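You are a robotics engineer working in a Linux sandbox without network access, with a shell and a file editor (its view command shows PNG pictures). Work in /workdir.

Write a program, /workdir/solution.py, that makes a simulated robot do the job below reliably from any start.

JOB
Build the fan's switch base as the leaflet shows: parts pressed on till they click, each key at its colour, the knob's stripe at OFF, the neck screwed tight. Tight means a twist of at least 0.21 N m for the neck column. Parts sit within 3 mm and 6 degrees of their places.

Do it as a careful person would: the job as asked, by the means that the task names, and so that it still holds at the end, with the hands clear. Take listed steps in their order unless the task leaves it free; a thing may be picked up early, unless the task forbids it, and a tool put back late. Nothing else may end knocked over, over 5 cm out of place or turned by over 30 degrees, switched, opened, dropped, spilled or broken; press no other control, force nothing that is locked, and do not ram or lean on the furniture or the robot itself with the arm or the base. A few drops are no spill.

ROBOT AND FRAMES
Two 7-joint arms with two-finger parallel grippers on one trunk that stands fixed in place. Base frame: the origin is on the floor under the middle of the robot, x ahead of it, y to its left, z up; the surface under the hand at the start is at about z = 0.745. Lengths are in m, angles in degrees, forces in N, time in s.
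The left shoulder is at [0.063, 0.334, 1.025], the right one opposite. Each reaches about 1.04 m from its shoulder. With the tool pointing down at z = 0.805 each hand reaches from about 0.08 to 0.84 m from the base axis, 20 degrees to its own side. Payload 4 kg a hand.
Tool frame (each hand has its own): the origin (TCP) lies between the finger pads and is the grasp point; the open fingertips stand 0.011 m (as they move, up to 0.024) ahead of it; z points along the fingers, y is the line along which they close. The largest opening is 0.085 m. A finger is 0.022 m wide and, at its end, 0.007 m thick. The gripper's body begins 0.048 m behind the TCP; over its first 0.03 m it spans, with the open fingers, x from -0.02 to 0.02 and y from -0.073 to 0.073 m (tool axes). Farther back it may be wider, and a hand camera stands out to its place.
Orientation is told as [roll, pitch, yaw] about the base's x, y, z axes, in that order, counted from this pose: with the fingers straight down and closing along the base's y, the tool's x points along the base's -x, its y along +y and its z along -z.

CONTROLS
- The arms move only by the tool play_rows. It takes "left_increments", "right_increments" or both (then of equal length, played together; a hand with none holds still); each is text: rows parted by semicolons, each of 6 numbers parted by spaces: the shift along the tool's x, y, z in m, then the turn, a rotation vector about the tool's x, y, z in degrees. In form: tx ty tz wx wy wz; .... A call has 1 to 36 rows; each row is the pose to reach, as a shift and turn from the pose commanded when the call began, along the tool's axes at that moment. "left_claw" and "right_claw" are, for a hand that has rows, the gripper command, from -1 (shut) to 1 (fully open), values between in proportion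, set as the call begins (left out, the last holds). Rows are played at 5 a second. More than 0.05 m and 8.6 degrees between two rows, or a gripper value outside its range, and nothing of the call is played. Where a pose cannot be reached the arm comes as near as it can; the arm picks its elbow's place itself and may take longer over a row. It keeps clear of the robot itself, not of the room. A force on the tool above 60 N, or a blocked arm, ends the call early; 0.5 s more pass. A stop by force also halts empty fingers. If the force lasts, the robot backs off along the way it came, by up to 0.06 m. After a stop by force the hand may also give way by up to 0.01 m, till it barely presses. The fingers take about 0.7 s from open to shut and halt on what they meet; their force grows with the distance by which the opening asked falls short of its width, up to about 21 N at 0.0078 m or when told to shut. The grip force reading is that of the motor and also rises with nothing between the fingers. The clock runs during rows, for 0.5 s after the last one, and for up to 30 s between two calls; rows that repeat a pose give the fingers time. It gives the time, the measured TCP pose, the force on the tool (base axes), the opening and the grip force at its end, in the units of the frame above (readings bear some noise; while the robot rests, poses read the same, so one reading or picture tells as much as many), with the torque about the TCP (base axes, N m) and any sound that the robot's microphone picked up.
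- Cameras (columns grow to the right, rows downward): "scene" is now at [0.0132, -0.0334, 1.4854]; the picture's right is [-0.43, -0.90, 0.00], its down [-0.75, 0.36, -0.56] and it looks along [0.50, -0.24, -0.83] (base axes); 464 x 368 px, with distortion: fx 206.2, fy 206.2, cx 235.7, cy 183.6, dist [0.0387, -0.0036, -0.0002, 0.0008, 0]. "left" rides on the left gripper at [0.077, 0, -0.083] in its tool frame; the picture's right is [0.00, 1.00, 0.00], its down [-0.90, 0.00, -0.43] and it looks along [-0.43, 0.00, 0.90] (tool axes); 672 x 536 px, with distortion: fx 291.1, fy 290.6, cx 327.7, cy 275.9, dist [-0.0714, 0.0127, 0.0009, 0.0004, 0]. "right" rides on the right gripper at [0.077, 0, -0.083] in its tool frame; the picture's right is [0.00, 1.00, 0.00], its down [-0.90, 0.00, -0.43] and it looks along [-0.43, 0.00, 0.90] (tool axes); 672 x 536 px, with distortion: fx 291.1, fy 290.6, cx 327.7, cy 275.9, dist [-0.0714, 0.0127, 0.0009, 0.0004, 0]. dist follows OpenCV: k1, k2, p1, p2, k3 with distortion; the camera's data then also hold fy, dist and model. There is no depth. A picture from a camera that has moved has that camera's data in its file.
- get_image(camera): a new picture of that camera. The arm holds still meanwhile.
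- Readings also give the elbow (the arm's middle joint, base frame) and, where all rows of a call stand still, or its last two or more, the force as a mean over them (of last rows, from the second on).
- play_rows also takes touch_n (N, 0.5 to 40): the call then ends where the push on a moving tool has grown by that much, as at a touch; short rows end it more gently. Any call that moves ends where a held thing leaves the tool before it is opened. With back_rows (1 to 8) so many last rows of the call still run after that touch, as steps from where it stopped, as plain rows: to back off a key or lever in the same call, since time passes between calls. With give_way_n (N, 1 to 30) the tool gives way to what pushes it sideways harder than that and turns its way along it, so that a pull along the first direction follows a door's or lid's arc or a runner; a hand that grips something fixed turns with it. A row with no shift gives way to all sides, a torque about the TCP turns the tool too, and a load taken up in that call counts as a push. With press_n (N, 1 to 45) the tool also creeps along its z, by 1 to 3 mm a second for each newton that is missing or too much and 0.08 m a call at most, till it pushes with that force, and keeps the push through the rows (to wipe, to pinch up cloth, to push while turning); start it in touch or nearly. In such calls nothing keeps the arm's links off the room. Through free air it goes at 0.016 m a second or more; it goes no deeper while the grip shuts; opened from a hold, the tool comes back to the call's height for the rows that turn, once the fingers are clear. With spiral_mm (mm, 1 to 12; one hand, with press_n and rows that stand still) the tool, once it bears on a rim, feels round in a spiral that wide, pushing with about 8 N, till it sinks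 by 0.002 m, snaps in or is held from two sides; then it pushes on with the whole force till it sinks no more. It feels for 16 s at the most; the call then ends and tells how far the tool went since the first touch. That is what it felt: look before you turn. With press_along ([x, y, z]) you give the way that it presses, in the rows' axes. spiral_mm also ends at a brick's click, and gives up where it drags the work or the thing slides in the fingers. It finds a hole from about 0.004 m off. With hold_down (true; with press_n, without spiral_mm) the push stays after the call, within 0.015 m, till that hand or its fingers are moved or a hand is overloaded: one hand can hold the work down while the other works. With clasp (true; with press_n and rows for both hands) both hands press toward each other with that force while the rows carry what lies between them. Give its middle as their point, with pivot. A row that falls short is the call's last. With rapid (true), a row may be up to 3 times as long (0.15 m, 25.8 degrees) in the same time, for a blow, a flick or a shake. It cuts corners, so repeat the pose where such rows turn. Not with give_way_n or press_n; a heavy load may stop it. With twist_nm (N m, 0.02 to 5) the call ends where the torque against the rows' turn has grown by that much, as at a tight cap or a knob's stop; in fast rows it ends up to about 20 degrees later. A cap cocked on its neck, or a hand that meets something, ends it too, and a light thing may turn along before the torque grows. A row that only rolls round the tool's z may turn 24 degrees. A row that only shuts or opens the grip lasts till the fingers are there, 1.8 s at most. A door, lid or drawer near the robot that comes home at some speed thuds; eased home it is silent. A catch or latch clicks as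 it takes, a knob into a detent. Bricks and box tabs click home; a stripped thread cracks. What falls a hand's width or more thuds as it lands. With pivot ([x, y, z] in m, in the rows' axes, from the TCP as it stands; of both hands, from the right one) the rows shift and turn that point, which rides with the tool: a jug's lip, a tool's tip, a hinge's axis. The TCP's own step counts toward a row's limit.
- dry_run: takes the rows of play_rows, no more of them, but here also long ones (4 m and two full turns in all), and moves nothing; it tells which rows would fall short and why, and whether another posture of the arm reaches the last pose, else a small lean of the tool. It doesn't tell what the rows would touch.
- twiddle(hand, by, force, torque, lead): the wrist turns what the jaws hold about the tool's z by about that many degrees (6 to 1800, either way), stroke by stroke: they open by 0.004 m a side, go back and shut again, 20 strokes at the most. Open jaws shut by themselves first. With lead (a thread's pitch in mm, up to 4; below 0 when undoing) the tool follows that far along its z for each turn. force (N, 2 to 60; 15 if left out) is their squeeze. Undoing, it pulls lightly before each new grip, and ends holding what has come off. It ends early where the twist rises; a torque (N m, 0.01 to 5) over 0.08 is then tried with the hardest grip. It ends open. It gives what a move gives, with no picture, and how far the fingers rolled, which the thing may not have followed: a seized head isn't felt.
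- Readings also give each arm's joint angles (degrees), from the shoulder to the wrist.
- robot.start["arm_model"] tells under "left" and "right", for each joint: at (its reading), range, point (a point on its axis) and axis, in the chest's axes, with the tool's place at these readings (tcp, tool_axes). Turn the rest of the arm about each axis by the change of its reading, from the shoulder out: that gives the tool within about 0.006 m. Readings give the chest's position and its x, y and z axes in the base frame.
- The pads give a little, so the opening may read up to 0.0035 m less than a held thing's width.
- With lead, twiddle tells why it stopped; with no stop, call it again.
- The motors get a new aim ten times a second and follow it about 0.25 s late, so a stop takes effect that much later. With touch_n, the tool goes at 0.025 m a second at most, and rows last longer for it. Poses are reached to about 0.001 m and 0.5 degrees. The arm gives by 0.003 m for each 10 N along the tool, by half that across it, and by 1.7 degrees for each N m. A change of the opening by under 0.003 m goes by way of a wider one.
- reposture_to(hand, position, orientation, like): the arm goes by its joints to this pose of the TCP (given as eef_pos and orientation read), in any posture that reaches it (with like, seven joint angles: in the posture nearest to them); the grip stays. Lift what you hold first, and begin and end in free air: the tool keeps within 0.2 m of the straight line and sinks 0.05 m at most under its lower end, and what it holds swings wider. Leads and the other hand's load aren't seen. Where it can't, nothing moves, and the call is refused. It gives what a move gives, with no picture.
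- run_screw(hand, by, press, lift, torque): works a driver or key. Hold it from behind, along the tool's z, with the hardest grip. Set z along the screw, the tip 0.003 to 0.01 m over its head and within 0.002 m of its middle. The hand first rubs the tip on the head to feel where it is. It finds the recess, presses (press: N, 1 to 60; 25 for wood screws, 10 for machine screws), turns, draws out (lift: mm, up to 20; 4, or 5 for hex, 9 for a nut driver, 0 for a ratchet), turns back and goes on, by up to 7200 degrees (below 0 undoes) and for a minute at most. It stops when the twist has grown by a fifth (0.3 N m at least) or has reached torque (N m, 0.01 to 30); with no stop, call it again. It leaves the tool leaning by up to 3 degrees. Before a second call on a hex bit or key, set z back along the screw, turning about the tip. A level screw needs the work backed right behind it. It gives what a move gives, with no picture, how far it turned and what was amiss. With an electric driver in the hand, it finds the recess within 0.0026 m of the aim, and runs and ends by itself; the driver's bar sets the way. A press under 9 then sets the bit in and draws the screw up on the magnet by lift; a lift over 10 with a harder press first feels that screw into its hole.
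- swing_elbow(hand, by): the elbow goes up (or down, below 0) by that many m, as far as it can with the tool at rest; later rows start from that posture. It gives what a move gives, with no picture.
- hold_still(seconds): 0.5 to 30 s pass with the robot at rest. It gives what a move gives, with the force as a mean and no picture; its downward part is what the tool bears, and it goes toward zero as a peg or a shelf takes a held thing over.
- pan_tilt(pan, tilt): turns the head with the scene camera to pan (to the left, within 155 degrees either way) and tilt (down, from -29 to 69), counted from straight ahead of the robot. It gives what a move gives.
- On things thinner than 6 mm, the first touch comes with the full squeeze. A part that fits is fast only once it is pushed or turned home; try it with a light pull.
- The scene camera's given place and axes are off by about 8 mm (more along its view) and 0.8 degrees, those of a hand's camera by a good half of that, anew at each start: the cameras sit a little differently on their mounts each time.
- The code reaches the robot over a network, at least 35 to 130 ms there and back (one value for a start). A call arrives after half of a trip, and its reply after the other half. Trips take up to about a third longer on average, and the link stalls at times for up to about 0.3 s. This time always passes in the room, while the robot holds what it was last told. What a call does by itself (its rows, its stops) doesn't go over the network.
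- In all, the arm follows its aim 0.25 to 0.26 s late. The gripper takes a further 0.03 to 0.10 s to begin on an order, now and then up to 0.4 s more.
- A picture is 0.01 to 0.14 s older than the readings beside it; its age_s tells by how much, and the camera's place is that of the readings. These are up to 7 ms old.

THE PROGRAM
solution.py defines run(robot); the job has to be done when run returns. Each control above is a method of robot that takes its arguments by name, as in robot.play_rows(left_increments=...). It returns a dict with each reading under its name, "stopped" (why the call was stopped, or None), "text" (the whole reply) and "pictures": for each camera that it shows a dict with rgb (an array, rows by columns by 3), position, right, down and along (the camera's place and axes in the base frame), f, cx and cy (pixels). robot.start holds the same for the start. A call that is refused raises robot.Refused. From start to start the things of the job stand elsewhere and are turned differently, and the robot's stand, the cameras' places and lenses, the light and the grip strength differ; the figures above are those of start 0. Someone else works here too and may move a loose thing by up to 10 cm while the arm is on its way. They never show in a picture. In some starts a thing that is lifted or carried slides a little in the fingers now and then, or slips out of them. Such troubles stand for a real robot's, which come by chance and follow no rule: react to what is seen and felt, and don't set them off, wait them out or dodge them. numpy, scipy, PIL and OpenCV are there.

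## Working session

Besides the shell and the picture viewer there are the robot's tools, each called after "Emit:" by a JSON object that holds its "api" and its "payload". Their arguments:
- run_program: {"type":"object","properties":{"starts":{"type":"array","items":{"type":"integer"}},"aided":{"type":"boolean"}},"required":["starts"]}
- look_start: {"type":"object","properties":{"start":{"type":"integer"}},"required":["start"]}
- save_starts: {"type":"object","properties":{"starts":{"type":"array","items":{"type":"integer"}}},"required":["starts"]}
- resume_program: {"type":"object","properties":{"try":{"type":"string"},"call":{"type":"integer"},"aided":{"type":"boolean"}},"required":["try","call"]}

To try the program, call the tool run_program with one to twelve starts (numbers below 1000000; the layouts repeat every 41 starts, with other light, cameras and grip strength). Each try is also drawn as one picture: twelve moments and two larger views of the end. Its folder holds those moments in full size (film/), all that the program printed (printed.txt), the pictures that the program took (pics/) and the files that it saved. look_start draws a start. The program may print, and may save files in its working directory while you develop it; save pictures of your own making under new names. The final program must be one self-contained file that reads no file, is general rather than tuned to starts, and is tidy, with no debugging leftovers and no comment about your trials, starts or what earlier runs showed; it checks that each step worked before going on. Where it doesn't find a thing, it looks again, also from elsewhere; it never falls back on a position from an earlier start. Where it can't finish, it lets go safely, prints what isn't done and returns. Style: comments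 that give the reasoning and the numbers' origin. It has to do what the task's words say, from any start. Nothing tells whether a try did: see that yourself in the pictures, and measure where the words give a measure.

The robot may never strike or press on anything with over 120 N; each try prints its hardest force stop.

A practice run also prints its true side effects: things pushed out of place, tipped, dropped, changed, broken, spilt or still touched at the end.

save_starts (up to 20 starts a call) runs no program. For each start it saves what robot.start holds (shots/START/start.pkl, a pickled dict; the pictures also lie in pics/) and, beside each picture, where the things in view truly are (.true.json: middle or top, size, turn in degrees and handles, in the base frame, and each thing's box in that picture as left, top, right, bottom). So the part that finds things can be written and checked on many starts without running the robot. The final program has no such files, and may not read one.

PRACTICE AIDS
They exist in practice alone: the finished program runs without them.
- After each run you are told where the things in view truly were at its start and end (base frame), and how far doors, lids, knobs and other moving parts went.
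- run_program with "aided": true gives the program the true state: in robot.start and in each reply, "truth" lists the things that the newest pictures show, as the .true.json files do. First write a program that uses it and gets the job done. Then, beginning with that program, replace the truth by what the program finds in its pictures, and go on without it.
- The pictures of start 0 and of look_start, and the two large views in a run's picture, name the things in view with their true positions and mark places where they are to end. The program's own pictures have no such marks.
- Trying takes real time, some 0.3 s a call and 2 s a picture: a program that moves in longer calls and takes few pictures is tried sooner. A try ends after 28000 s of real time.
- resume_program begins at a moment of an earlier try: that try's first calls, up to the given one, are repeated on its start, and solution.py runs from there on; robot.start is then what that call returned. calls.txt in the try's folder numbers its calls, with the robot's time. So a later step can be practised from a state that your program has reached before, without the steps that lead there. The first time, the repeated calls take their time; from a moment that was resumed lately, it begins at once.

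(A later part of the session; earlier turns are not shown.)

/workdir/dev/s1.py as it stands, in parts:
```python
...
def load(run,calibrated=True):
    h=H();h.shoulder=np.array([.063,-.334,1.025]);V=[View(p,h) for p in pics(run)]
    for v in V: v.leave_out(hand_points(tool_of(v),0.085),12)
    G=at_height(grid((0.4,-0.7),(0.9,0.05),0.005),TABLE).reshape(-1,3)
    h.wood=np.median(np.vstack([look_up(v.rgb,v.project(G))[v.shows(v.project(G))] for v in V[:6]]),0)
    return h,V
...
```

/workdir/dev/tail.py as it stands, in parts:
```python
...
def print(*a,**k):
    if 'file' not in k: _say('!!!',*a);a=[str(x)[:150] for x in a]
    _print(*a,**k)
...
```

Emit:
{"api": "run_program", "payload": {"starts": [161,162,163,164,165,166,167,168,169,170,171,172]}}

```text
start 161: the program ran to its end; ended at 633 s after 269 calls; force stops 0; side effects: none; picture: runs/042_start161/film.png
truly, at the start (base frame, m): iron ballast weight middle [0.687, -0.057, 0.765], turned 127.0 degrees; top panel middle [0.661, -0.495, 0.764], turned -90.0 degrees; capacitor middle [0.474, 0.043, 0.766], turned 56.0 degrees; key switch block middle [0.454, -0.024, 0.772], turned 174.0 degrees; clockwork timer middle [0.556, -0.044, 0.774], turned 75.0 degrees; neck column middle [0.75, 0.012, 0.796], turned -5.0 degrees; speed key middle [0.523, -0.535, 0.761], turned -90.0 degrees; speed key middle [0.421, -0.263, 0.752], turned 31.0 degrees; speed key middle [0.469, -0.563, 0.76], turned 50.0 degrees; speed key middle [0.497, -0.411, 0.761], turned 170.0 degrees; timer knob middle [0.335, -0.22, 0.753], turned 57.0 degrees; lamp lens middle [0.618, 0.015, 0.761], turned 151.0 degrees; desk fan foot middle [0.613, -0.28, 0.785], turned -90.0 degrees; switch parts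 board middle [0.613, -0.28, 0.749], turned -90.0 degrees; yellow t-shirt middle [0.561, 0.258, 0.777], its own corners (two of the hem, then the upper outer ends) [[0.54, 0.315, 0.746], [0.587, 0.265, 0.746], [0.551, 0.152, 0.749], [0.525, 0.23, 0.746]], the middle of its top edge [0.528, 0.243, 0.804], 18% lying open
truly, at the end (base frame, m): iron ballast weight middle [0.639, -0.235, 0.775], turned 90.0 degrees; top panel middle [0.614, -0.281, 0.794], turned -90.0 degrees; capacitor middle [0.612, -0.28, 0.776], turned 90.0 degrees; key switch block middle [0.571, -0.28, 0.785], turned -90.0 degrees; clockwork timer middle [0.634, -0.332, 0.785], turned -90.0 degrees; neck column middle [0.653, -0.28, 0.847], turned -24.0 degrees; speed key middle [0.568, -0.237, 0.805], turned -90.0 degrees; speed key middle [0.568, -0.266, 0.805], turned 91.0 degrees; speed key middle [0.568, -0.295, 0.805], turned 90.0 degrees; speed key middle [0.568, -0.324, 0.805], turned -90.0 degrees; timer knob middle [0.634, -0.336, 0.804], turned -90.0 degrees; lamp lens middle [0.634, -0.229, 0.801], turned 112.0 degrees; desk fan foot middle [0.613, -0.28, 0.785], turned -90.0 degrees; switch parts board middle [0.613, -0.28, 0.749], turned -90.0 degrees; yellow t-shirt middle [0.561, 0.258, 0.777], its own corners (two of the hem, then the upper outer ends) [[0.54, 0.315, 0.746], [0.587, 0.265, 0.746], [0.551, 0.152, 0.749], [0.525, 0.23, 0.746]], the middle of its top edge [0.528, 0.243, 0.804], 18% lying open
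weight: it is no longer where it was
The switch base is built.

start 162: the program ran to its end; ended at 596 s after 243 calls; force stops 0; side effects: none; picture: runs/042_start162/film.png
truly, at the start (base frame, m): iron ballast weight middle [0.574, -0.141, 0.765], turned -40.0 degrees; top panel middle [0.661, -0.495, 0.764], turned -90.0 degrees; capacitor middle [0.651, 0.142, 0.757], turned -50.0 degrees; key switch block middle [0.558, 0.02, 0.774], turned -162.0 degrees; clockwork timer middle [0.549, -0.059, 0.774], turned 21.0 degrees; neck column middle [0.404, -0.006, 0.787], turned 168.0 degrees; speed key middle [0.491, -0.518, 0.761], turned 164.0 degrees; speed key middle [0.496, -0.405, 0.761], turned 48.0 degrees; speed key middle [0.626, -0.609, 0.761], turned -83.0 degrees; speed key middle [0.552, -0.477, 0.761], turned 73.0 degrees; timer knob middle [0.713, -0.055, 0.762], turned -132.0 degrees; lamp lens middle [0.442, -0.105, 0.752], turned -24.0 degrees; desk fan foot middle [0.613, -0.28, 0.785], turned -90.0 degrees; switch parts board middle [0.613, -0.28, 0.749], turned -90.0 degrees; yellow t-shirt middle [0.561, 0.258, 0.777], its own corners (two of the hem, then the upper outer ends) [[0.54, 0.315, 0.746], [0.587, 0.265, 0.746], [0.551, 0.152, 0.749], [0.525, 0.23, 0.746]], the middle of its top edge [0.528, 0.243, 0.804], 18% lying open
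truly, at the end (base frame, m): iron ballast weight middle [0.64, -0.234, 0.775], turned -90.0 degrees; top panel middle [0.614, -0.28, 0.794], turned -90.0 degrees; capacitor middle [0.611, -0.28, 0.776], turned -90.0 degrees; key switch block middle [0.571, -0.28, 0.785], turned -90.0 degrees; clockwork timer middle [0.634, -0.332, 0.785], turned -90.0 degrees; neck column middle [0.653, -0.28, 0.847], turned 108.0 degrees; speed key middle [0.568, -0.237, 0.805], turned -90.0 degrees; speed key middle [0.568, -0.266, 0.805], turned 90.0 degrees; speed key middle [0.568, -0.295, 0.805], turned -90.0 degrees; speed key middle [0.569, -0.324, 0.805], turned 89.0 degrees; timer knob middle [0.634, -0.336, 0.804], turned -90.0 degrees; lamp lens middle [0.634, -0.228, 0.801], turned -38.0 degrees; desk fan foot middle [0.613, -0.28, 0.785], turned -90.0 degrees; switch parts board middle [0.613, -0.28, 0.749], turned -90.0 degrees; yellow t-shirt middle [0.561, 0.258, 0.777], its own corners (two of the hem, then the upper outer ends) [[0.54, 0.315, 0.746], [0.587, 0.265, 0.746], [0.551, 0.152, 0.749], [0.525, 0.23, 0.746]], the middle of its top edge [0.528, 0.243, 0.804], 18% lying open
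The switch base is built.

start 163: the program ran to its end; ended at 653 s after 287 calls; force stops 0; side effects: none; picture: runs/042_start163/film.png
truly, at the start (base frame, m): iron ballast weight middle [0.793, -0.135, 0.765], turned -90.0 degrees; top panel middle [0.761, -0.495, 0.764], turned -90.0 degrees; capacitor middle [0.842, -0.005, 0.766], turned 158.0 degrees; key switch block middle [0.529, -0.124, 0.77], turned 143.0 degrees; clockwork timer middle [0.557, 0.101, 0.769], turned -172.0 degrees; neck column middle [0.674, -0.038, 0.796], turned -178.0 degrees; speed key middle [0.596, -0.569, 0.761], turned 5.0 degrees; speed key middle [0.537, -0.361, 0.752], turned 77.0 degrees; speed key middle [0.59, -0.691, 0.752], turned -159.0 degrees; speed key middle [0.588, -0.461, 0.761], turned 56.0 degrees; timer knob middle [0.617, -0.083, 0.762], turned 6.0 degrees; lamp lens middle [0.538, -0.191, 0.752], turned 86.0 degrees; yellow t-shirt middle [0.661, 0.258, 0.777], its own corners (two of the hem, then the upper outer ends) [[0.64, 0.315, 0.746], [0.687, 0.265, 0.746], [0.651, 0.152, 0.749], [0.625, 0.23, 0.746]], the middle of its top edge [0.628, 0.243, 0.804], 18% lying open
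truly, at the end (base frame, m): iron ballast weight middle [0.738, -0.234, 0.775], turned -89.0 degrees; top panel middle [0.713, -0.281, 0.794], turned -89.0 degrees; capacitor middle [0.71, -0.281, 0.776], turned -89.0 degrees; clockwork timer middle [0.732, -0.332, 0.786], turned -89.0 degrees; neck column middle [0.752, -0.28, 0.847], turned 136.0 degrees; speed key middle [0.667, -0.238, 0.805], turned 90.0 degrees; speed key middle [0.667, -0.267, 0.805], turned 90.0 degrees; speed key middle [0.667, -0.296, 0.805], turned -89.0 degrees; speed key middle [0.667, -0.325, 0.805], turned 90.0 degrees; timer knob middle [0.732, -0.336, 0.805], turned -90.0 degrees; desk fan foot middle [0.712, -0.281, 0.785], turned -89.0 degrees; switch parts board middle [0.713, -0.28, 0.749], turned -90.0 degrees
The switch base is built.

start 164: the program ran to its end; ended at 825 s after 362 calls; force stops 0; side effects: none; picture: runs/042_start164/film.png
truly, at the start (base frame, m): iron ballast weight middle [0.452, -0.119, 0.761], turned -8.0 degrees; top panel middle [0.71, -0.596, 0.763], turned -2.0 degrees; capacitor middle [0.474, -0.312, 0.766], turned 71.0 degrees; key switch block middle [0.552, -0.044, 0.774], turned 12.0 degrees; clockwork timer middle [0.509, 0.028, 0.774], turned -131.0 degrees; neck column middle [0.669, -0.128, 0.796], turned -145.0 degrees; speed key middle [0.387, -0.536, 0.752], turned -172.0 degrees; speed key middle [0.457, -0.386, 0.756], turned 104.0 degrees; speed key middle [0.514, -0.665, 0.752], turned -3.0 degrees; speed key middle [0.497, -0.519, 0.761], turned -177.0 degrees; timer knob middle [0.464, -0.233, 0.759], turned -96.0 degrees; lamp lens middle [0.789, -0.026, 0.752], turned -58.0 degrees;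 desk fan foot middle [0.613, -0.28, 0.785], turned -90.0 degrees; switch parts board middle [0.613, -0.28, 0.749], turned -90.0 degrees
truly, at the end (base frame, m): iron ballast weight middle [0.639, -0.234, 0.775], turned -90.0 degrees; top panel middle [0.613, -0.28, 0.794], turned -90.0 degrees; capacitor middle [0.612, -0.28, 0.777], turned 90.0 degrees; key switch block middle [0.571, -0.28, 0.785], turned -90.0 degrees; clockwork timer middle [0.633, -0.332, 0.785], turned -90.0 degrees; neck column middle [0.653, -0.28, 0.847], turned -159.0 degrees; speed key middle [0.569, -0.236, 0.805], turned -90.0 degrees; speed key middle [0.568, -0.265, 0.805], turned 91.0 degrees; speed key middle [0.568, -0.294, 0.805], turned 90.0 degrees; speed key middle [0.568, -0.323, 0.805], turned -90.0 degrees; timer knob middle [0.633, -0.336, 0.804], turned -90.0 degrees; lamp lens middle [0.633, -0.228, 0.801], turned -56.0 degrees; desk fan foot middle [0.613, -0.28, 0.785], turned -90.0 degrees; switch parts board middle [0.613, -0.28, 0.749], turned -90.0 degrees; yellow t-shirt middle [0.561, 0.258, 0.777], its own corners (two of the hem, then the upper outer ends) [[0.54, 0.315, 0.746], [0.587, 0.265, 0.746], [0.551, 0.152, 0.749], [0.525, 0.23, 0.746]], the middle of its top edge [0.528, 0.243, 0.804], 18% lying open
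switch block: it slipped out of the fingers
switch block: the fingers did not close on its faces
red key: it is no longer where it was
The switch base is built.

start 165: the program ran to its end; ended at 741 s after 323 calls; force stops 0; side effects: none; picture: runs/042_start165/film.png
truly, at the start (base frame, m): iron ballast weight middle [0.641, -0.001, 0.765], turned -9.0 degrees; top panel middle [0.711, -0.545, 0.764], turned -90.0 degrees; capacitor middle [0.631, -0.135, 0.766], turned -7.0 degrees; key switch block middle [0.49, -0.303, 0.771], turned 3.0 degrees; clockwork timer middle [0.815, -0.015, 0.772], turned -132.0 degrees; neck column middle [0.468, -0.056, 0.76], turned -90.0 degrees; speed key middle [0.545, -0.561, 0.761], turned 89.0 degrees; speed key middle [0.51, -0.354, 0.757], turned 164.0 degrees; speed key middle [0.525, -0.631, 0.761], turned -35.0 degrees; speed key middle [0.514, -0.509, 0.757], turned 7.0 degrees; timer knob middle [0.621, -0.088, 0.762], turned 34.0 degrees; lamp lens middle [0.573, 0.008, 0.761], turned -118.0 degrees
truly, at the end (base frame, m): iron ballast weight middle [0.688, -0.284, 0.775], turned -90.0 degrees; top panel middle [0.663, -0.33, 0.794], turned -90.0 degrees; capacitor middle [0.661, -0.33, 0.777], turned -90.0 degrees; key switch block middle [0.62, -0.33, 0.785], turned -90.0 degrees; clockwork timer middle [0.683, -0.382, 0.785], turned -90.0 degrees; neck column middle [0.702, -0.33, 0.847], turned -178.0 degrees; speed key middle [0.617, -0.287, 0.805], turned 90.0 degrees; speed key middle [0.617, -0.316, 0.805], turned 90.0 degrees; speed key middle [0.617, -0.345, 0.805], turned -89.0 degrees; speed key middle [0.617, -0.374, 0.805], turned 90.0 degrees; timer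 knob middle [0.683, -0.386, 0.804], turned -90.0 degrees; lamp lens middle [0.682, -0.278, 0.801], turned -152.0 degrees; desk fan foot middle [0.662, -0.33, 0.785], turned -90.0 degrees; switch parts board middle [0.663, -0.33, 0.749], turned -90.0 degrees
The switch base is built.

start 166: the program ran to its end; ended at 667 s after 284 calls; force stops 0; side effects: none; picture: runs/042_start166/film.png
truly, at the start (base frame, m): iron ballast weight middle [0.83, -0.061, 0.765], turned -178.0 degrees; top panel middle [0.761, -0.495, 0.764], turned -90.0 degrees; capacitor middle [0.531, 0.006, 0.757], turned -107.0 degrees; key switch block middle [0.541, -0.213, 0.771], turned -36.0 degrees; clockwork timer middle [0.736, 0.033, 0.774], turned 165.0 degrees; neck column middle [0.628, 0.008, 0.796], turned -18.0 degrees; speed key middle [0.514, -0.433, 0.752], turned -72.0 degrees; speed key middle [0.589, -0.372, 0.761], turned -10.0 degrees; speed key middle [0.712, -0.623, 0.761], turned 22.0 degrees; speed key middle [0.477, -0.37, 0.752], turned 140.0 degrees; timer knob middle [0.526, -0.098, 0.753], turned -67.0 degrees; lamp lens middle [0.627, 0.11, 0.752], turned 171.0 degrees; desk fan foot middle [0.713, -0.28, 0.785], turned -90.0 degrees
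truly, at the end (base frame, m): iron ballast weight middle [0.74, -0.234, 0.775], turned -90.0 degrees; top panel middle [0.714, -0.28, 0.794], turned -90.0 degrees; capacitor middle [0.711, -0.28, 0.777], turned -90.0 degrees; key switch block middle [0.671, -0.28, 0.785], turned -90.0 degrees; clockwork timer middle [0.733, -0.332, 0.786], turned -90.0 degrees; neck column middle [0.753, -0.28, 0.847], turned -46.0 degrees; speed key middle [0.668, -0.236, 0.805], turned -90.0 degrees; speed key middle [0.668, -0.265, 0.805], turned 90.0 degrees; speed key middle [0.668, -0.294, 0.805], turned 90.0 degrees; speed key middle [0.668, -0.323, 0.805], turned 90.0 degrees; timer knob middle [0.733, -0.336, 0.805], turned -90.0 degrees; lamp lens middle [0.734, -0.228, 0.801], turned 148.0 degrees; desk fan foot middle [0.713, -0.28, 0.785], turned -90.0 degrees; switch parts board middle [0.713, -0.28, 0.749], turned -90.0 degrees
capacitor: it is no longer where it was
The switch base is built.

start 167: the program ran to its end; ended at 501 s after 268 calls; force stops 0; side effects: none; picture: runs/042_start167/film.png
truly, at the start (base frame, m): iron ballast weight middle [0.751, -0.12, 0.765], turned -80.0 degrees; top panel middle [0.711, -0.495, 0.764], turned -90.0 degrees; capacitor middle [0.702, 0.134, 0.757], turned -177.0 degrees; key switch block middle [0.552, -0.066, 0.774], turned -83.0 degrees; clockwork timer middle [0.602, 0.073, 0.774], turned -76.0 degrees; neck column middle [0.726, -0.043, 0.796], turned 85.0 degrees; speed key middle [0.587, -0.55, 0.761], turned 148.0 degrees; speed key middle [0.541, -0.424, 0.761], turned 28.0 degrees; speed key middle [0.462, -0.59, 0.752], turned 111.0 degrees; speed key middle [0.464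, -0.423, 0.752], turned -80.0 degrees; timer knob middle [0.551, -0.26, 0.762], turned 102.0 degrees; lamp lens middle [0.484, -0.155, 0.752], turned 6.0 degrees; desk fan foot middle [0.663, -0.28, 0.785], turned -90.0 degrees; switch parts board middle [0.663, -0.28, 0.749], turned -90.0 degrees
truly, at the end (base frame, m): iron ballast weight middle [0.689, -0.234, 0.775], turned -90.0 degrees; top panel middle [0.663, -0.28, 0.794], turned -90.0 degrees; capacitor middle [0.661, -0.28, 0.777], turned 90.0 degrees; key switch block middle [0.621, -0.28, 0.785], turned -90.0 degrees; clockwork timer middle [0.683, -0.332, 0.786], turned -90.0 degrees; neck column middle [0.763, -0.275, 0.79], turned 169.0 degrees; speed key middle [0.618, -0.236, 0.805], turned -90.0 degrees; speed key middle [0.618, -0.265, 0.805], turned 90.0 degrees; speed key middle [0.618, -0.294, 0.805], turned 90.0 degrees; speed key middle [0.618, -0.323, 0.805], turned -90.0 degrees; timer knob middle [0.683, -0.336, 0.805], turned -90.0 degrees; lamp lens middle [0.683, -0.228, 0.801], turned 8.0 degrees; desk fan foot middle [0.663, -0.28, 0.785], turned -90.0 degrees; switch parts board middle [0.663, -0.28, 0.749], turned -90.0 degrees
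Not fitted: neck.

start 168: the program ran to its end; ended at 828 s after 364 calls; force stops 0; side effects: none; picture: runs/042_start168/film.png
truly, at the start (base frame, m): iron ballast weight middle [0.681, 0.035, 0.765], turned 1.0 degrees; top panel middle [0.761, -0.495, 0.764], turned -90.0 degrees; capacitor middle [0.741, 0.028, 0.766], turned 50.0 degrees; key switch block middle [0.582, -0.227, 0.774], turned -58.0 degrees; clockwork timer middle [0.831, -0.039, 0.774], turned 95.0 degrees; neck column middle [0.596, 0.039, 0.796], turned 130.0 degrees; speed key middle [0.458, -0.424, 0.752], turned 89.0 degrees; speed key middle [0.491, -0.358, 0.752], turned -88.0 degrees; speed key middle [0.668, -0.715, 0.752], turned -167.0 degrees; speed key middle [0.623, -0.475, 0.761], turned -90.0 degrees; timer knob middle [0.659, -0.117, 0.762], turned -113.0 degrees; lamp lens middle [0.816, -0.224, 0.761], turned 61.0 degrees; desk fan foot middle [0.713, -0.28, 0.785], turned -90.0 degrees; yellow t-shirt middle [0.661, 0.258, 0.777], its own corners (two of the hem, then the upper outer ends) [[0.64, 0.315, 0.746], [0.687, 0.265, 0.746], [0.651, 0.152, 0.749], [0.625, 0.23, 0.746]], the middle of its top edge [0.628, 0.243, 0.804], 18% lying open; switch parts board middle [0.713, -0.28, 0.749], turned -90.0 degrees
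truly, at the end (base frame, m): iron ballast weight middle [0.74, -0.234, 0.775], turned -90.0 degrees; top panel middle [0.714, -0.28, 0.794], turned -90.0 degrees; capacitor middle [0.711, -0.28, 0.777], turned 90.0 degrees; key switch block middle [0.671, -0.28, 0.785], turned -90.0 degrees; clockwork timer middle [0.734, -0.332, 0.784], turned -90.0 degrees; neck column middle [0.753, -0.28, 0.847], turned 93.0 degrees; speed key middle [0.668, -0.236, 0.805], turned 90.0 degrees; speed key middle [0.668, -0.265, 0.805], turned -90.0 degrees; speed key middle [0.668, -0.294, 0.805], turned -90.0 degrees; speed key middle [0.668, -0.323, 0.805], turned -90.0 degrees; timer knob middle [0.734, -0.336, 0.804], turned -89.0 degrees; desk fan foot middle [0.713, -0.28, 0.785], turned -90.0 degrees; switch parts board middle [0.713, -0.28, 0.749], turned -90.0 degrees
timer: it slipped out of the fingers
panel: it slipped out of the fingers
The switch base is built.

start 169: the program ran to its end; ended at 697 s after 306 calls; force stops 0; side effects: none; picture: runs/042_start169/film.png
truly, at the start (base frame, m): iron ballast weight middle [0.521, -0.164, 0.756], turned -78.0 degrees; top panel middle [0.761, -0.495, 0.764], turned -90.0 degrees; capacitor middle [0.747, -0.05, 0.766], turned 28.0 degrees; key switch block middle [0.595, 0.059, 0.774], turned 82.0 degrees; clockwork timer middle [0.829, 0.045, 0.774], turned -52.0 degrees; neck column middle [0.671, -0.022, 0.796], turned 149.0 degrees; speed key middle [0.635, -0.608, 0.761], turned -8.0 degrees; speed key middle [0.564, -0.435, 0.758], turned 13.0 degrees; speed key middle [0.73, -0.627, 0.761], turned 122.0 degrees; speed key middle [0.528, -0.497, 0.752], turned 110.0 degrees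; timer knob middle [0.517, -0.09, 0.753], turned -66.0 degrees; lamp lens middle [0.634, -0.082, 0.761], turned 81.0 degrees; yellow t-shirt middle [0.661, 0.258, 0.777], its own corners (two of the hem, then the upper outer ends) [[0.64, 0.315, 0.746], [0.687, 0.265, 0.746], [0.651, 0.152, 0.749], [0.625, 0.23, 0.746]], the middle of its top edge [0.628, 0.243, 0.804], 18% lying open
truly, at the end (base frame, m): top panel middle [0.713, -0.28, 0.794], turned -90.0 degrees; capacitor middle [0.712, -0.28, 0.776], turned -90.0 degrees; key switch block middle [0.671, -0.28, 0.785], turned -90.0 degrees; clockwork timer middle [0.733, -0.332, 0.786], turned -90.0 degrees; neck column middle [0.753, -0.28, 0.847], turned 105.0 degrees; speed key middle [0.668, -0.236, 0.805], turned 90.0 degrees; speed key middle [0.668, -0.265, 0.805], turned 90.0 degrees; speed key middle [0.668, -0.294, 0.805], turned 90.0 degrees; speed key middle [0.668, -0.323, 0.805], turned 89.0 degrees; timer knob middle [0.733, -0.336, 0.805], turned -91.0 degrees; desk fan foot middle [0.713, -0.28, 0.785], turned -90.0 degrees; switch parts board middle [0.713, -0.28, 0.749], turned -90.0 degrees
The switch base is built.

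start 170: the program ran to its end; ended at 665 s after 302 calls; force stops 0; side effects: none; picture: runs/042_start170/film.png
truly, at the start (base frame, m): iron ballast weight middle [0.832, 0.038, 0.765], turned -26.0 degrees; top panel middle [0.761, -0.495, 0.764], turned -90.0 degrees; capacitor middle [0.768, 0.114, 0.757], turned -22.0 degrees; key switch block middle [0.562, -0.195, 0.773], turned -32.0 degrees; clockwork timer middle [0.554, 0.017, 0.771], turned 172.0 degrees; neck column middle [0.546, -0.111, 0.787], turned -56.0 degrees; speed key middle [0.471, -0.378, 0.752], turned -152.0 degrees; speed key middle [0.545, -0.286, 0.752], turned -79.0 degrees; speed key middle [0.531, -0.597, 0.752], turned -127.0 degrees; speed key middle [0.582, -0.454, 0.761], turned -18.0 degrees; timer knob middle [0.64, -0.015, 0.762], turned 84.0 degrees; lamp lens middle [0.602, -0.367, 0.761], turned -147.0 degrees; desk fan foot middle [0.713, -0.28, 0.785], turned -90.0 degrees; switch parts board middle [0.713, -0.28, 0.749], turned -90.0 degrees; yellow t-shirt middle [0.661, 0.258, 0.777], its own corners (two of the hem, then the upper outer ends) [[0.64, 0.315, 0.746], [0.687, 0.265, 0.746], [0.651, 0.152, 0.749], [0.625, 0.23, 0.746]], the middle of its top edge [0.628, 0.243, 0.804], 18% lying open
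truly, at the end (base frame, m): iron ballast weight middle [0.739, -0.234, 0.775], turned -90.0 degrees; top panel middle [0.714, -0.28, 0.794], turned -90.0 degrees; capacitor middle [0.712, -0.28, 0.777], turned -90.0 degrees; key switch block middle [0.671, -0.28, 0.785], turned -90.0 degrees; clockwork timer middle [0.734, -0.332, 0.785], turned -90.0 degrees; neck column middle [0.753, -0.28, 0.847], turned -93.0 degrees; speed key middle [0.668, -0.236, 0.805], turned -90.0 degrees; speed key middle [0.668, -0.265, 0.805], turned -90.0 degrees; speed key middle [0.668, -0.294, 0.805], turned -90.0 degrees; speed key middle [0.668, -0.323, 0.805], turned 90.0 degrees; timer knob middle [0.734, -0.336, 0.804], turned -89.0 degrees; lamp lens middle [0.734, -0.228, 0.801], turned -117.0 degrees; desk fan foot middle [0.713, -0.28, 0.785], turned -90.0 degrees; switch parts board middle [0.713, -0.28, 0.749], turned -90.0 degrees
panel: it is no longer where it was
The switch base is built.

start 171: the program ran to its end; ended at 642 s after 288 calls; force stops 0; side effects: none; picture: runs/042_start171/film.png
truly, at the start (base frame, m): iron ballast weight middle [0.476, -0.27, 0.765], turned 1.0 degrees; top panel middle [0.661, -0.495, 0.764], turned -90.0 degrees; capacitor middle [0.728, 0.026, 0.766], turned 138.0 degrees; key switch block middle [0.638, 0.061, 0.774], turned -85.0 degrees; clockwork timer middle [0.832, -0.014, 0.765], turned 62.0 degrees; neck column middle [0.576, 0.151, 0.763], turned -179.0 degrees; speed key middle [0.54, -0.543, 0.761], turned -135.0 degrees; speed key middle [0.466, -0.458, 0.758], turned 85.0 degrees; speed key middle [0.373, -0.455, 0.752], turned -139.0 degrees; speed key middle [0.523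, -0.475, 0.761], turned -90.0 degrees; timer knob middle [0.62, -0.151, 0.762], turned -13.0 degrees; lamp lens middle [0.666, -0.063, 0.761], turned 60.0 degrees; yellow t-shirt middle [0.561, 0.258, 0.777], its own corners (two of the hem, then the upper outer ends) [[0.54, 0.315, 0.746], [0.587, 0.265, 0.746], [0.552, 0.156, 0.748], [0.525, 0.23, 0.746]], the middle of its top edge [0.528, 0.244, 0.804], 17% lying open
truly, at the end (base frame, m): top panel middle [0.613, -0.28, 0.794], turned -90.0 degrees; capacitor middle [0.611, -0.28, 0.776], turned 90.0 degrees; key switch block middle [0.571, -0.28, 0.785], turned -90.0 degrees; clockwork timer middle [0.634, -0.331, 0.786], turned -90.0 degrees; neck column middle [0.653, -0.28, 0.847], turned 165.0 degrees; speed key middle [0.568, -0.236, 0.805], turned -90.0 degrees; speed key middle [0.568, -0.265, 0.805], turned 90.0 degrees; speed key middle [0.568, -0.294, 0.805], turned -90.0 degrees; speed key middle [0.568, -0.323, 0.805], turned -90.0 degrees; timer knob middle [0.634, -0.335, 0.805], turned -90.0 degrees; lamp lens middle [0.633, -0.227, 0.801], turned 82.0 degrees; desk fan foot middle [0.613, -0.28, 0.785], turned -90.0 degrees; switch parts board middle [0.613, -0.28, 0.749], turned -90.0 degrees; yellow t-shirt middle [0.561, 0.258, 0.777], its own corners (two of the hem, then the upper outer ends) [[0.54, 0.315, 0.746], [0.587, 0.265, 0.746], [0.553, 0.154, 0.748], [0.525, 0.23, 0.746]], the middle of its top edge [0.528, 0.244, 0.804], 18% lying open
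The switch base is built.

start 172: the program ran to its end; ended at 739 s after 338 calls; force stops 0; side effects: none; picture: runs/042_start172/film.png
truly, at the start (base frame, m): iron ballast weight middle [0.62, -0.056, 0.765], turned 13.0 degrees; top panel middle [0.761, -0.545, 0.764], turned -90.0 degrees; capacitor middle [0.53, -0.178, 0.757], turned 179.0 degrees; key switch block middle [0.694, -0.098, 0.774], turned -100.0 degrees; clockwork timer middle [0.742, 0.026, 0.774], turned -109.0 degrees; neck column middle [0.605, 0.057, 0.787], turned -121.0 degrees; speed key middle [0.528, -0.643, 0.752], turned 119.0 degrees; speed key middle [0.612, -0.512, 0.761], turned -120.0 degrees; speed key middle [0.629, -0.694, 0.759], turned 171.0 degrees; speed key middle [0.439, -0.427, 0.752], turned -41.0 degrees; timer knob middle [0.631, -0.207, 0.762], turned 101.0 degrees; lamp lens middle [0.934, -0.085, 0.752], turned 23.0 degrees; yellow t-shirt middle [0.661, 0.208, 0.777], its own corners (two of the hem, then the upper outer ends) [[0.64, 0.265, 0.746], [0.687, 0.215, 0.746], [0.651, 0.102, 0.749], [0.625, 0.18, 0.746]], the middle of its top edge [0.628, 0.193, 0.804], 18% lying open; desk fan foot middle [0.713, -0.33, 0.785], turned -90.0 degrees
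truly, at the end (base frame, m): iron ballast weight middle [0.74, -0.284, 0.775], turned -90.0 degrees; top panel middle [0.713, -0.33, 0.794], turned -90.0 degrees; key switch block middle [0.671, -0.33, 0.785], turned -90.0 degrees; clockwork timer middle [0.734, -0.382, 0.785], turned -90.0 degrees; neck column middle [0.753, -0.33, 0.847], turned -167.0 degrees; speed key middle [0.668, -0.287, 0.805], turned 90.0 degrees; speed key middle [0.668, -0.316, 0.805], turned -90.0 degrees; speed key middle [0.668, -0.345, 0.805], turned -90.0 degrees; speed key middle [0.668, -0.374, 0.805], turned -91.0 degrees; timer knob middle [0.734, -0.386, 0.804], turned -91.0 degrees; lamp lens middle [0.734, -0.278, 0.801], turned -19.0 degrees; desk fan foot middle [0.713, -0.33, 0.785], turned -90.0 degrees; switch parts board middle [0.713, -0.33, 0.749], turned -90.0 degrees
weight: it is no longer where it was
The switch base is built.
```

View /workdir/runs/042_start167/film.png

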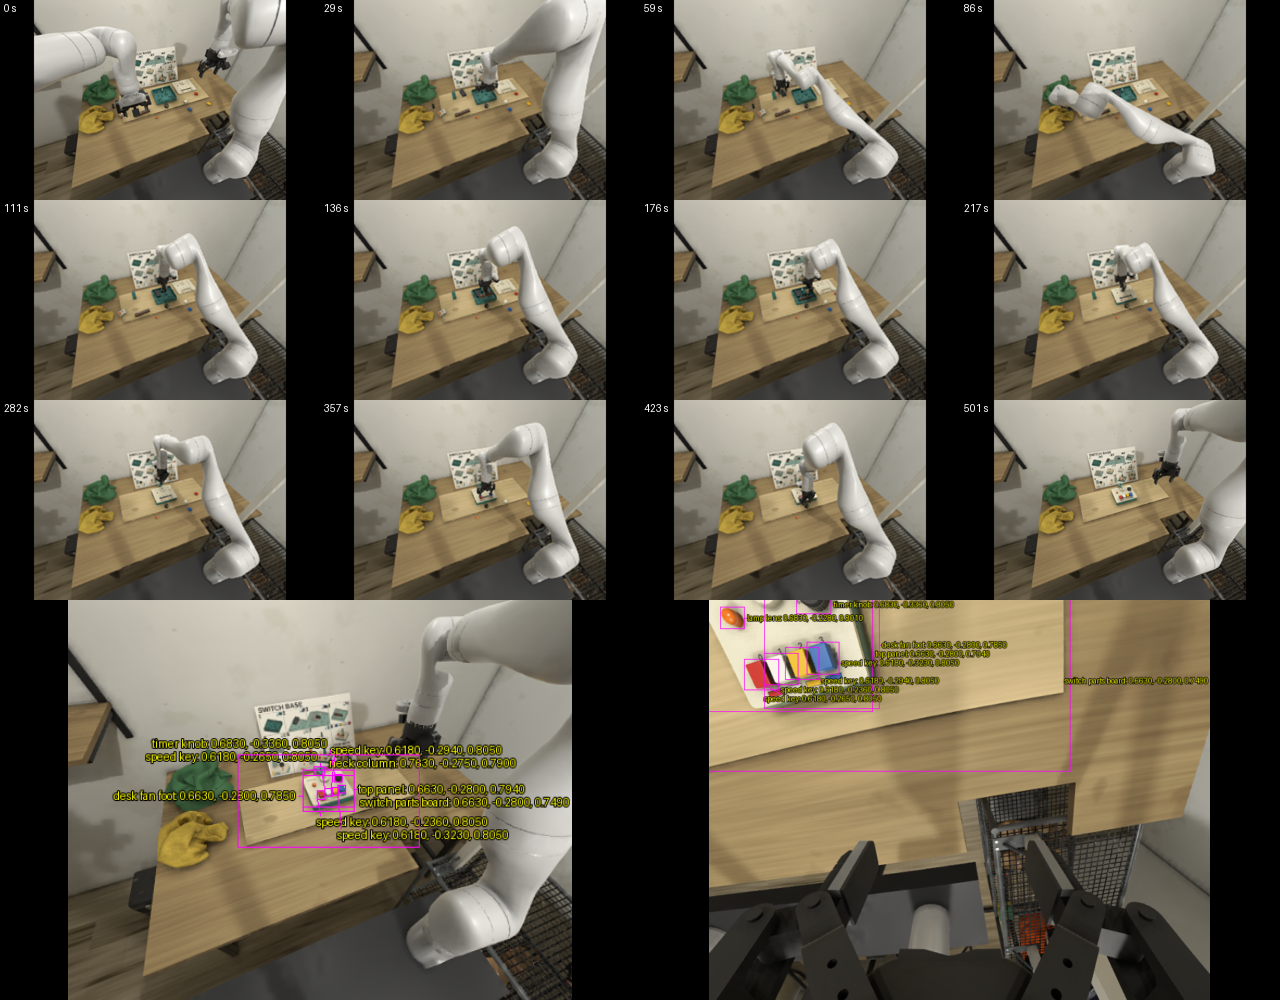

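```bash
cd /workdir/runs/042_start167; ls; ls pics | wc -l; grep -n "twiddle" calls.txt; head -3 calls.txt | cut -c1-300; N=$(grep -n twiddle calls.txt | head -1 | cut -d: -f1); sed -n "$((N-22)),$((N+12))p" calls.txt | cut -c1-260
```

```text
calls.txt
film
film.png
pics
printed.txt
solution.py
152
145:145 282.0 s twiddle
146:146 284.1 s twiddle
147:147 286.1 s twiddle
148:148 288.2 s twiddle
149:149 290.2 s twiddle
1 1.0 s play_rows
2 4.3 s play_rows
3 9.2 s play_rows
123 231.5 s play_rows
124 232.7 s play_rows
125 232.7 s get_image
126 234.1 s play_rows
127 235.7 s play_rows
128 238.0 s play_rows
129 240.0 s play_rows
130 241.0 s play_rows
131 242.9 s play_rows
132 244.7 s play_rows
133 244.8 s get_image
134 248.1 s play_rows
135 248.1 s get_image
136 252.1 s play_rows
137 253.3 s play_rows
138 253.3 s get_image
139 254.7 s play_rows
140 256.9 s play_rows
141 259.3 s play_rows
142 259.3 s get_image
143 261.4 s play_rows
144 263.1 s play_rows
145 282.0 s twiddle
146 284.1 s twiddle
147 286.1 s twiddle
148 288.2 s twiddle
149 290.2 s twiddle
150 291.4 s play_rows
151 293.2 s play_rows
152 295.7 s play_rows
153 295.7 s get_image
154 299.0 s play_rows
155 299.1 s get_image
156 301.6 s play_rows
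157 301.7 s get_image
```

```bash
cd /workdir/runs/042_start167; ls pics | tr '\n' ' ' | cut -c1-2500; ls film; cat /workdir/dev/sheet.py; cat /workdir/dev/tail.py
```

```text
000_left.json 000_left.png 000_right.json 000_right.png 000_scene.json 000_scene.png 005_right.json 005_right.png 007_right.json 007_right.png 009_right.json 009_right.png 012_right.json 012_right.png 014_right.json 014_right.png 017_right.json 017_right.png 019_right.json 019_right.png 022_right.json 022_right.png 024_right.json 024_right.png 027_right.json 027_right.png 030_right.json 030_right.png 032_right.json 032_right.png 036_right.json 036_right.png 041_right.json 041_right.png 048_right.json 048_right.png 051_right.json 051_right.png 053_right.json 053_right.png 057_right.json 057_right.png 067_right.json 067_right.png 069_right.json 069_right.png 073_right.json 073_right.png 078_right.json 078_right.png 086_right.json 086_right.png 089_right.json 089_right.png 092_right.json 092_right.png 097_right.json 097_right.png 104_right.json 104_right.png 106_right.json 106_right.png 110_right.json 110_right.png 115_right.json 115_right.png 123_right.json 123_right.png 125_right.json 125_right.png 129_right.json 129_right.png 133_right.json 133_right.png 143_right.json 143_right.png 145_right.json 145_right.png 147_right.json 147_right.png 151_right.json 151_right.png 160_right.json 160_right.png 162_right.json 162_right.png 165_right.json 165_right.png 170_right.json 170_right.png 182_right.json 182_right.png 185_right.json 185_right.png 187_right.json 187_right.png 190_right.json 190_right.png 194_right.json 194_right.png 199_right.json 199_right.png 201_right.json 201_right.png 203_right.json 203_right.png 206_right.json 206_right.png 211_right.json 211_right.png 215_right.json 215_right.png 225_right.json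 225_right.png 227_right.json 227_right.png 230_right.json 230_right.png 235_right.json 235_right.png 242_right.json 242_right.png 245_right.json 245_right.png 249_right.json 249_right.png 253_right.json 253_right.png 259_right.json 259_right.png 262_right.json 262_right.png 265_right.json 265_right.png 273_right.json 273_right.png 275_right.json 275_right.png 279_right.json 279_right.png 284_right.json 284_right.png 290_right.json 290_right.png 292_right.json 292_right.png 294_right.json 294_right.png 297_right.json 297_right.png 301_right.json 301_right.png 
00_0s.png
01_29s.png
02_59s.png
03_86s.png
04_111s.png
05_136s.png
06_176s.png
07_217s.png
08_282s.png
09_357s.png
10_423s.png
11_501s.png
import sys
from truth import *
run=sys.argv[1]
P=pics(run,'right')+pics(run,'scene')
ims=[]
for p in P:
    a=cv2.resize(p['rgb'][...,::-1].copy(),(504,402),interpolation=cv2.INTER_AREA)
    ims.append(a)
while len(ims)%4: ims.append(np.zeros_like(ims[0]))
cv2.imwrite(sys.argv[2],np.vstack([np.hstack(ims[i:i+4]) for i in range(0,len(ims),4)]))
# ---------------- practice only: logging ----------------
import pickle as _pk, time as _time, traceback as _tb
np.set_printoptions(precision=1,suppress=True,linewidth=250)
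class _Rec:
    def __init__(s,robot):
        s.r=robot;s.Refused=robot.Refused;s.start=robot.start;s.f=open('log.pkl','wb');s.keep('start',{},robot.start,0)
    def keep(s,n,k,r,t):
        r=dict(r);r['pictures']={c:{a:b for a,b in p.items() if a!='rgb'} for c,p in r.get('pictures',{}).items()};r.pop('text',0)
        _pk.dump((n,k,r,t),s.f);s.f.flush()
    def __getattr__(s,n):
        def call(**k):
            t=_time.time()
            try: out=getattr(s.r,n)(**k)
            except s.Refused as e: s.keep(n,k,{'refused':str(e)},0);raise
            s.keep(n,k,out,_time.time()-t);return out
        return call
_S=dict(f=None,n=0,clock=0,truth={},job=None,pic=0)
_NAME={'iron ballast weight':'weight','top panel':'panel','key switch block':'switch block','clockwork timer':'timer','neck column':'neck','timer knob':'knob','lamp lens':'lens','desk fan foot':'foot'}
def _say(*a): print(f"{_S['n']:3d} {_S['clock']:5.0f}",*a,file=_S['f'],flush=True)
def _vs(th,T=None):
    T=th.T if T is None else T
    if T is None: return 'None'
    m=apply(T,th.shape.middle);txt=f"at {m*1000} yaw {heading(T[:3,0]):.1f} tilt {angle(T[:3,2],EZ):.0f}"
    L=[t for t in _S['truth'] if _NAME.get(t['name'],t['name'])==th.name or (t['name']=='speed key' and th.name.endswith(' key'))]
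    if L:
        t=min(L,key=lambda t:np.linalg.norm(t['centre']-m));p=th.period or 1e-9
        e=(m-t['centre'])*1000
        if th.name=='foot': e=(T[:3,3]-[*t['centre'][:2],t['foot_top_z'][0]])*1000
        txt+=f" | ERR {e} dyaw {(heading(T[:3,0])-t['yaw']+p/2)%p-p/2:.1f} true tilt {t['tilt']}"
    return txt
def _wrap(owner,name,after=None,before=None):
    g=globals();f=g[name] if owner is None else getattr(owner,name)
    def w(*a,**k):
        if before: _say(before(*a,**k))
        t=_time.process_time();r=f(*a,**k);t=_time.process_time()-t
        if after:
            x=after(r,*a,**k)
            if x: _say(x+(f' ({t:.1f}s)' if t>1.5 else ''))
        return r
    if owner is None: g[name]=w
    else: setattr(owner,name,w)
def _call(r,h,control,**k):
    _S['n']+=1;_S['clock']=r.get('clock',_S['clock'])
    if 'truth' in r and control=='get_image': _S['truth']=r['truth']
    if control=='get_image': _S['pic']+=1;return f"  picture {_S['pic']}"
    o={a:b for a,b in k.items() if 'incre' not in a and a not in('hand','like','position','orientation')};rows=k.get(h.name+'_increments','').count(';')+1
    st=(r.get('stopped') or '');st='TOUCH '+st[11:17] if 'as was asked' in st else st[:110]
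    ex={a:r[a] for a in ('heard','fingers rolled') if r.get(a)}
    J=h.reading('joint angles')
    return f"  {control[:5]} x{rows} {o or ''} p={h.pose[:3,3]*1000} F={h.reading('force')} w={h.width*1000:.1f} q6,7={J[5]:.0f},{J[6]:.0f} sw={swivel_of(h.chain(np.radians(J))[2]):.0f} rk={h.off_rack(*h.chain(np.radians(J))[2][1::2]):.2f} {st} {ex or ''}".replace('right_claw','claw')
_wrap(Hand,'call',_call)
_wrap(Scene,'search',lambda r,s,th,v,near=None,within=0:f"    search {th.name} n={len(v)} w={within} -> {r[1]:.2f} {_vs(th,r[0]) if r[0] is not None else None}")
_wrap(Lookout,'spot',lambda r,s,p,v:f"   spot {p.name} same={r} {_vs(p)}")
_wrap(Lookout,'fit_foot',lambda r,s,*a:f"   foot share {r[1]:.2f} {_vs(s.foot,r[0])}")
_wrap(Lookout,'get_bearings',lambda r,s:f"bearings mount {s.hand.mount_error[:3,3]*1000} {np.degrees(rotvec(s.hand.mount_error[:3,:3]))} wood {s.hand.wood} foot {_vs(s.foot)} leaflet {s.leaflet.T is not None} cloth {len(s.scene.cloth)} bench {len(s.scene.bench)}")
_wrap(None,'choose_grasp',lambda g,h,s,p,f:f"   grasp {'SEAT' if g.seat is not None else 'UP' if g.rest is UPRIGHT else 'LYING'} w={g.grip.width*1000:.0f} open={g.opening*1000:.0f} lean={angle(g.tool[:3,2],-EZ):.0f} skew={g.skew} cost={g.cost:.1f} tip={(g.tool[:3,3]+fingertip(g.grip.width)*g.tool[:3,2])*1000} room={1000*room_to_take(Room(s,p),p,g,g.opening):.1f}")
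_wrap(Job,'assemble',before=lambda j,p:f"=== {p.name}")
for _n in ('take','put_down','seat','finish','back_off','press_home','screw','withdraw','read_key_places','click_together'): _wrap(Job,_n,before=lambda *a,_n=_n:f" -- {_n}")
def _hold(r,j,v):
    h=j.hand;m=h.held_at@inv(j.landmarks[2]);T=h.pose@h.held_at
    return f"   hold ok={r} n={len(j.landmarks[1])} moved {m[:3,3]*1000} {np.degrees(rotvec(m[:3,:3]))} {_vs(h.load,T)}"
_wrap(Job,'check_hold',_hold)
_wrap(Job,'sink',lambda r,j,p,o:f"   sink {r} off {(j.hand.pose[:3,3]-o(0)[:3,3])*1000}")
_wrap(Job,'peck',lambda r,j,p,o:f"   peck {r} off {(j.hand.pose[:3,3]-o(0)[:3,3])*1000}")
_wrap(Job,'push',lambda r,j,*f:f"   push {j.hand.clicks} sprung {j.hand.sprung}")
_wrap(Scene,'refine',lambda r,s,th,T,v,re_,doubt=None:f"   edges {r[1]:.2f} colours {score(s.evidence(th,v),r[0][None])[0]:.2f}" if doubt==(2,2,0,0,0,3) else None)
_wrap(Job,'inspect',lambda r,j,p,s:f"   inspect ok apart {1000*p.apart(j.foot.T@s):.1f} {_vs(p)}")
_FIT=[]
_wrap(Lookout,'add_to_foot',lambda r,s,p,seat:_FIT.append((p.name,seat)))
_print=print
def print(*a,**k):
    if 'file' not in k: _say('!!!',*a);a=[str(x)[:150] for x in a]
    _print(*a,**k)
_run=run
def run(robot):
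    _S['f']=open('steps.txt','w')
    try: _run(robot if hasattr(type(robot),'replay') else _Rec(robot))
    except Exception: _say(_tb.format_exc());raise
```

```bash
cd /workdir/runs/042_start167; python - <<'E'
import glob,cv2,numpy as np,json
calls=[int(l.split()[0]) for l in open('calls.txt') if 'get_image' in l]
P=sorted(glob.glob('pics/*_right.png'))[1:]
print(len(calls),len(P))
m=dict(zip(calls,P))
ims=[]
for c in (133,135,138,142,153,155):
    a=cv2.imread(m[c]);cv2.putText(a,f'{c} {m[c]}',(5,20),0,0.6,(0,0,255),2);ims.append(a)
    print(c,m[c],np.round(json.load(open(m[c].replace('.png','.json')))['position'],3))
cv2.imwrite('/workdir/dev/v.png',np.vstack([np.hstack(ims[:3]),np.hstack(ims[3:])]))
E
```

```text
73 73
133 pics/160_right.png [ 0.616 -0.087  0.959]
135 pics/162_right.png [ 0.643 -0.144  0.955]
138 pics/165_right.png [ 0.643 -0.145  0.894]
142 pics/170_right.png [ 0.668 -0.348  0.966]
153 pics/182_right.png [ 0.57  -0.28   0.961]
155 pics/185_right.png [ 0.564 -0.53   0.928]
```

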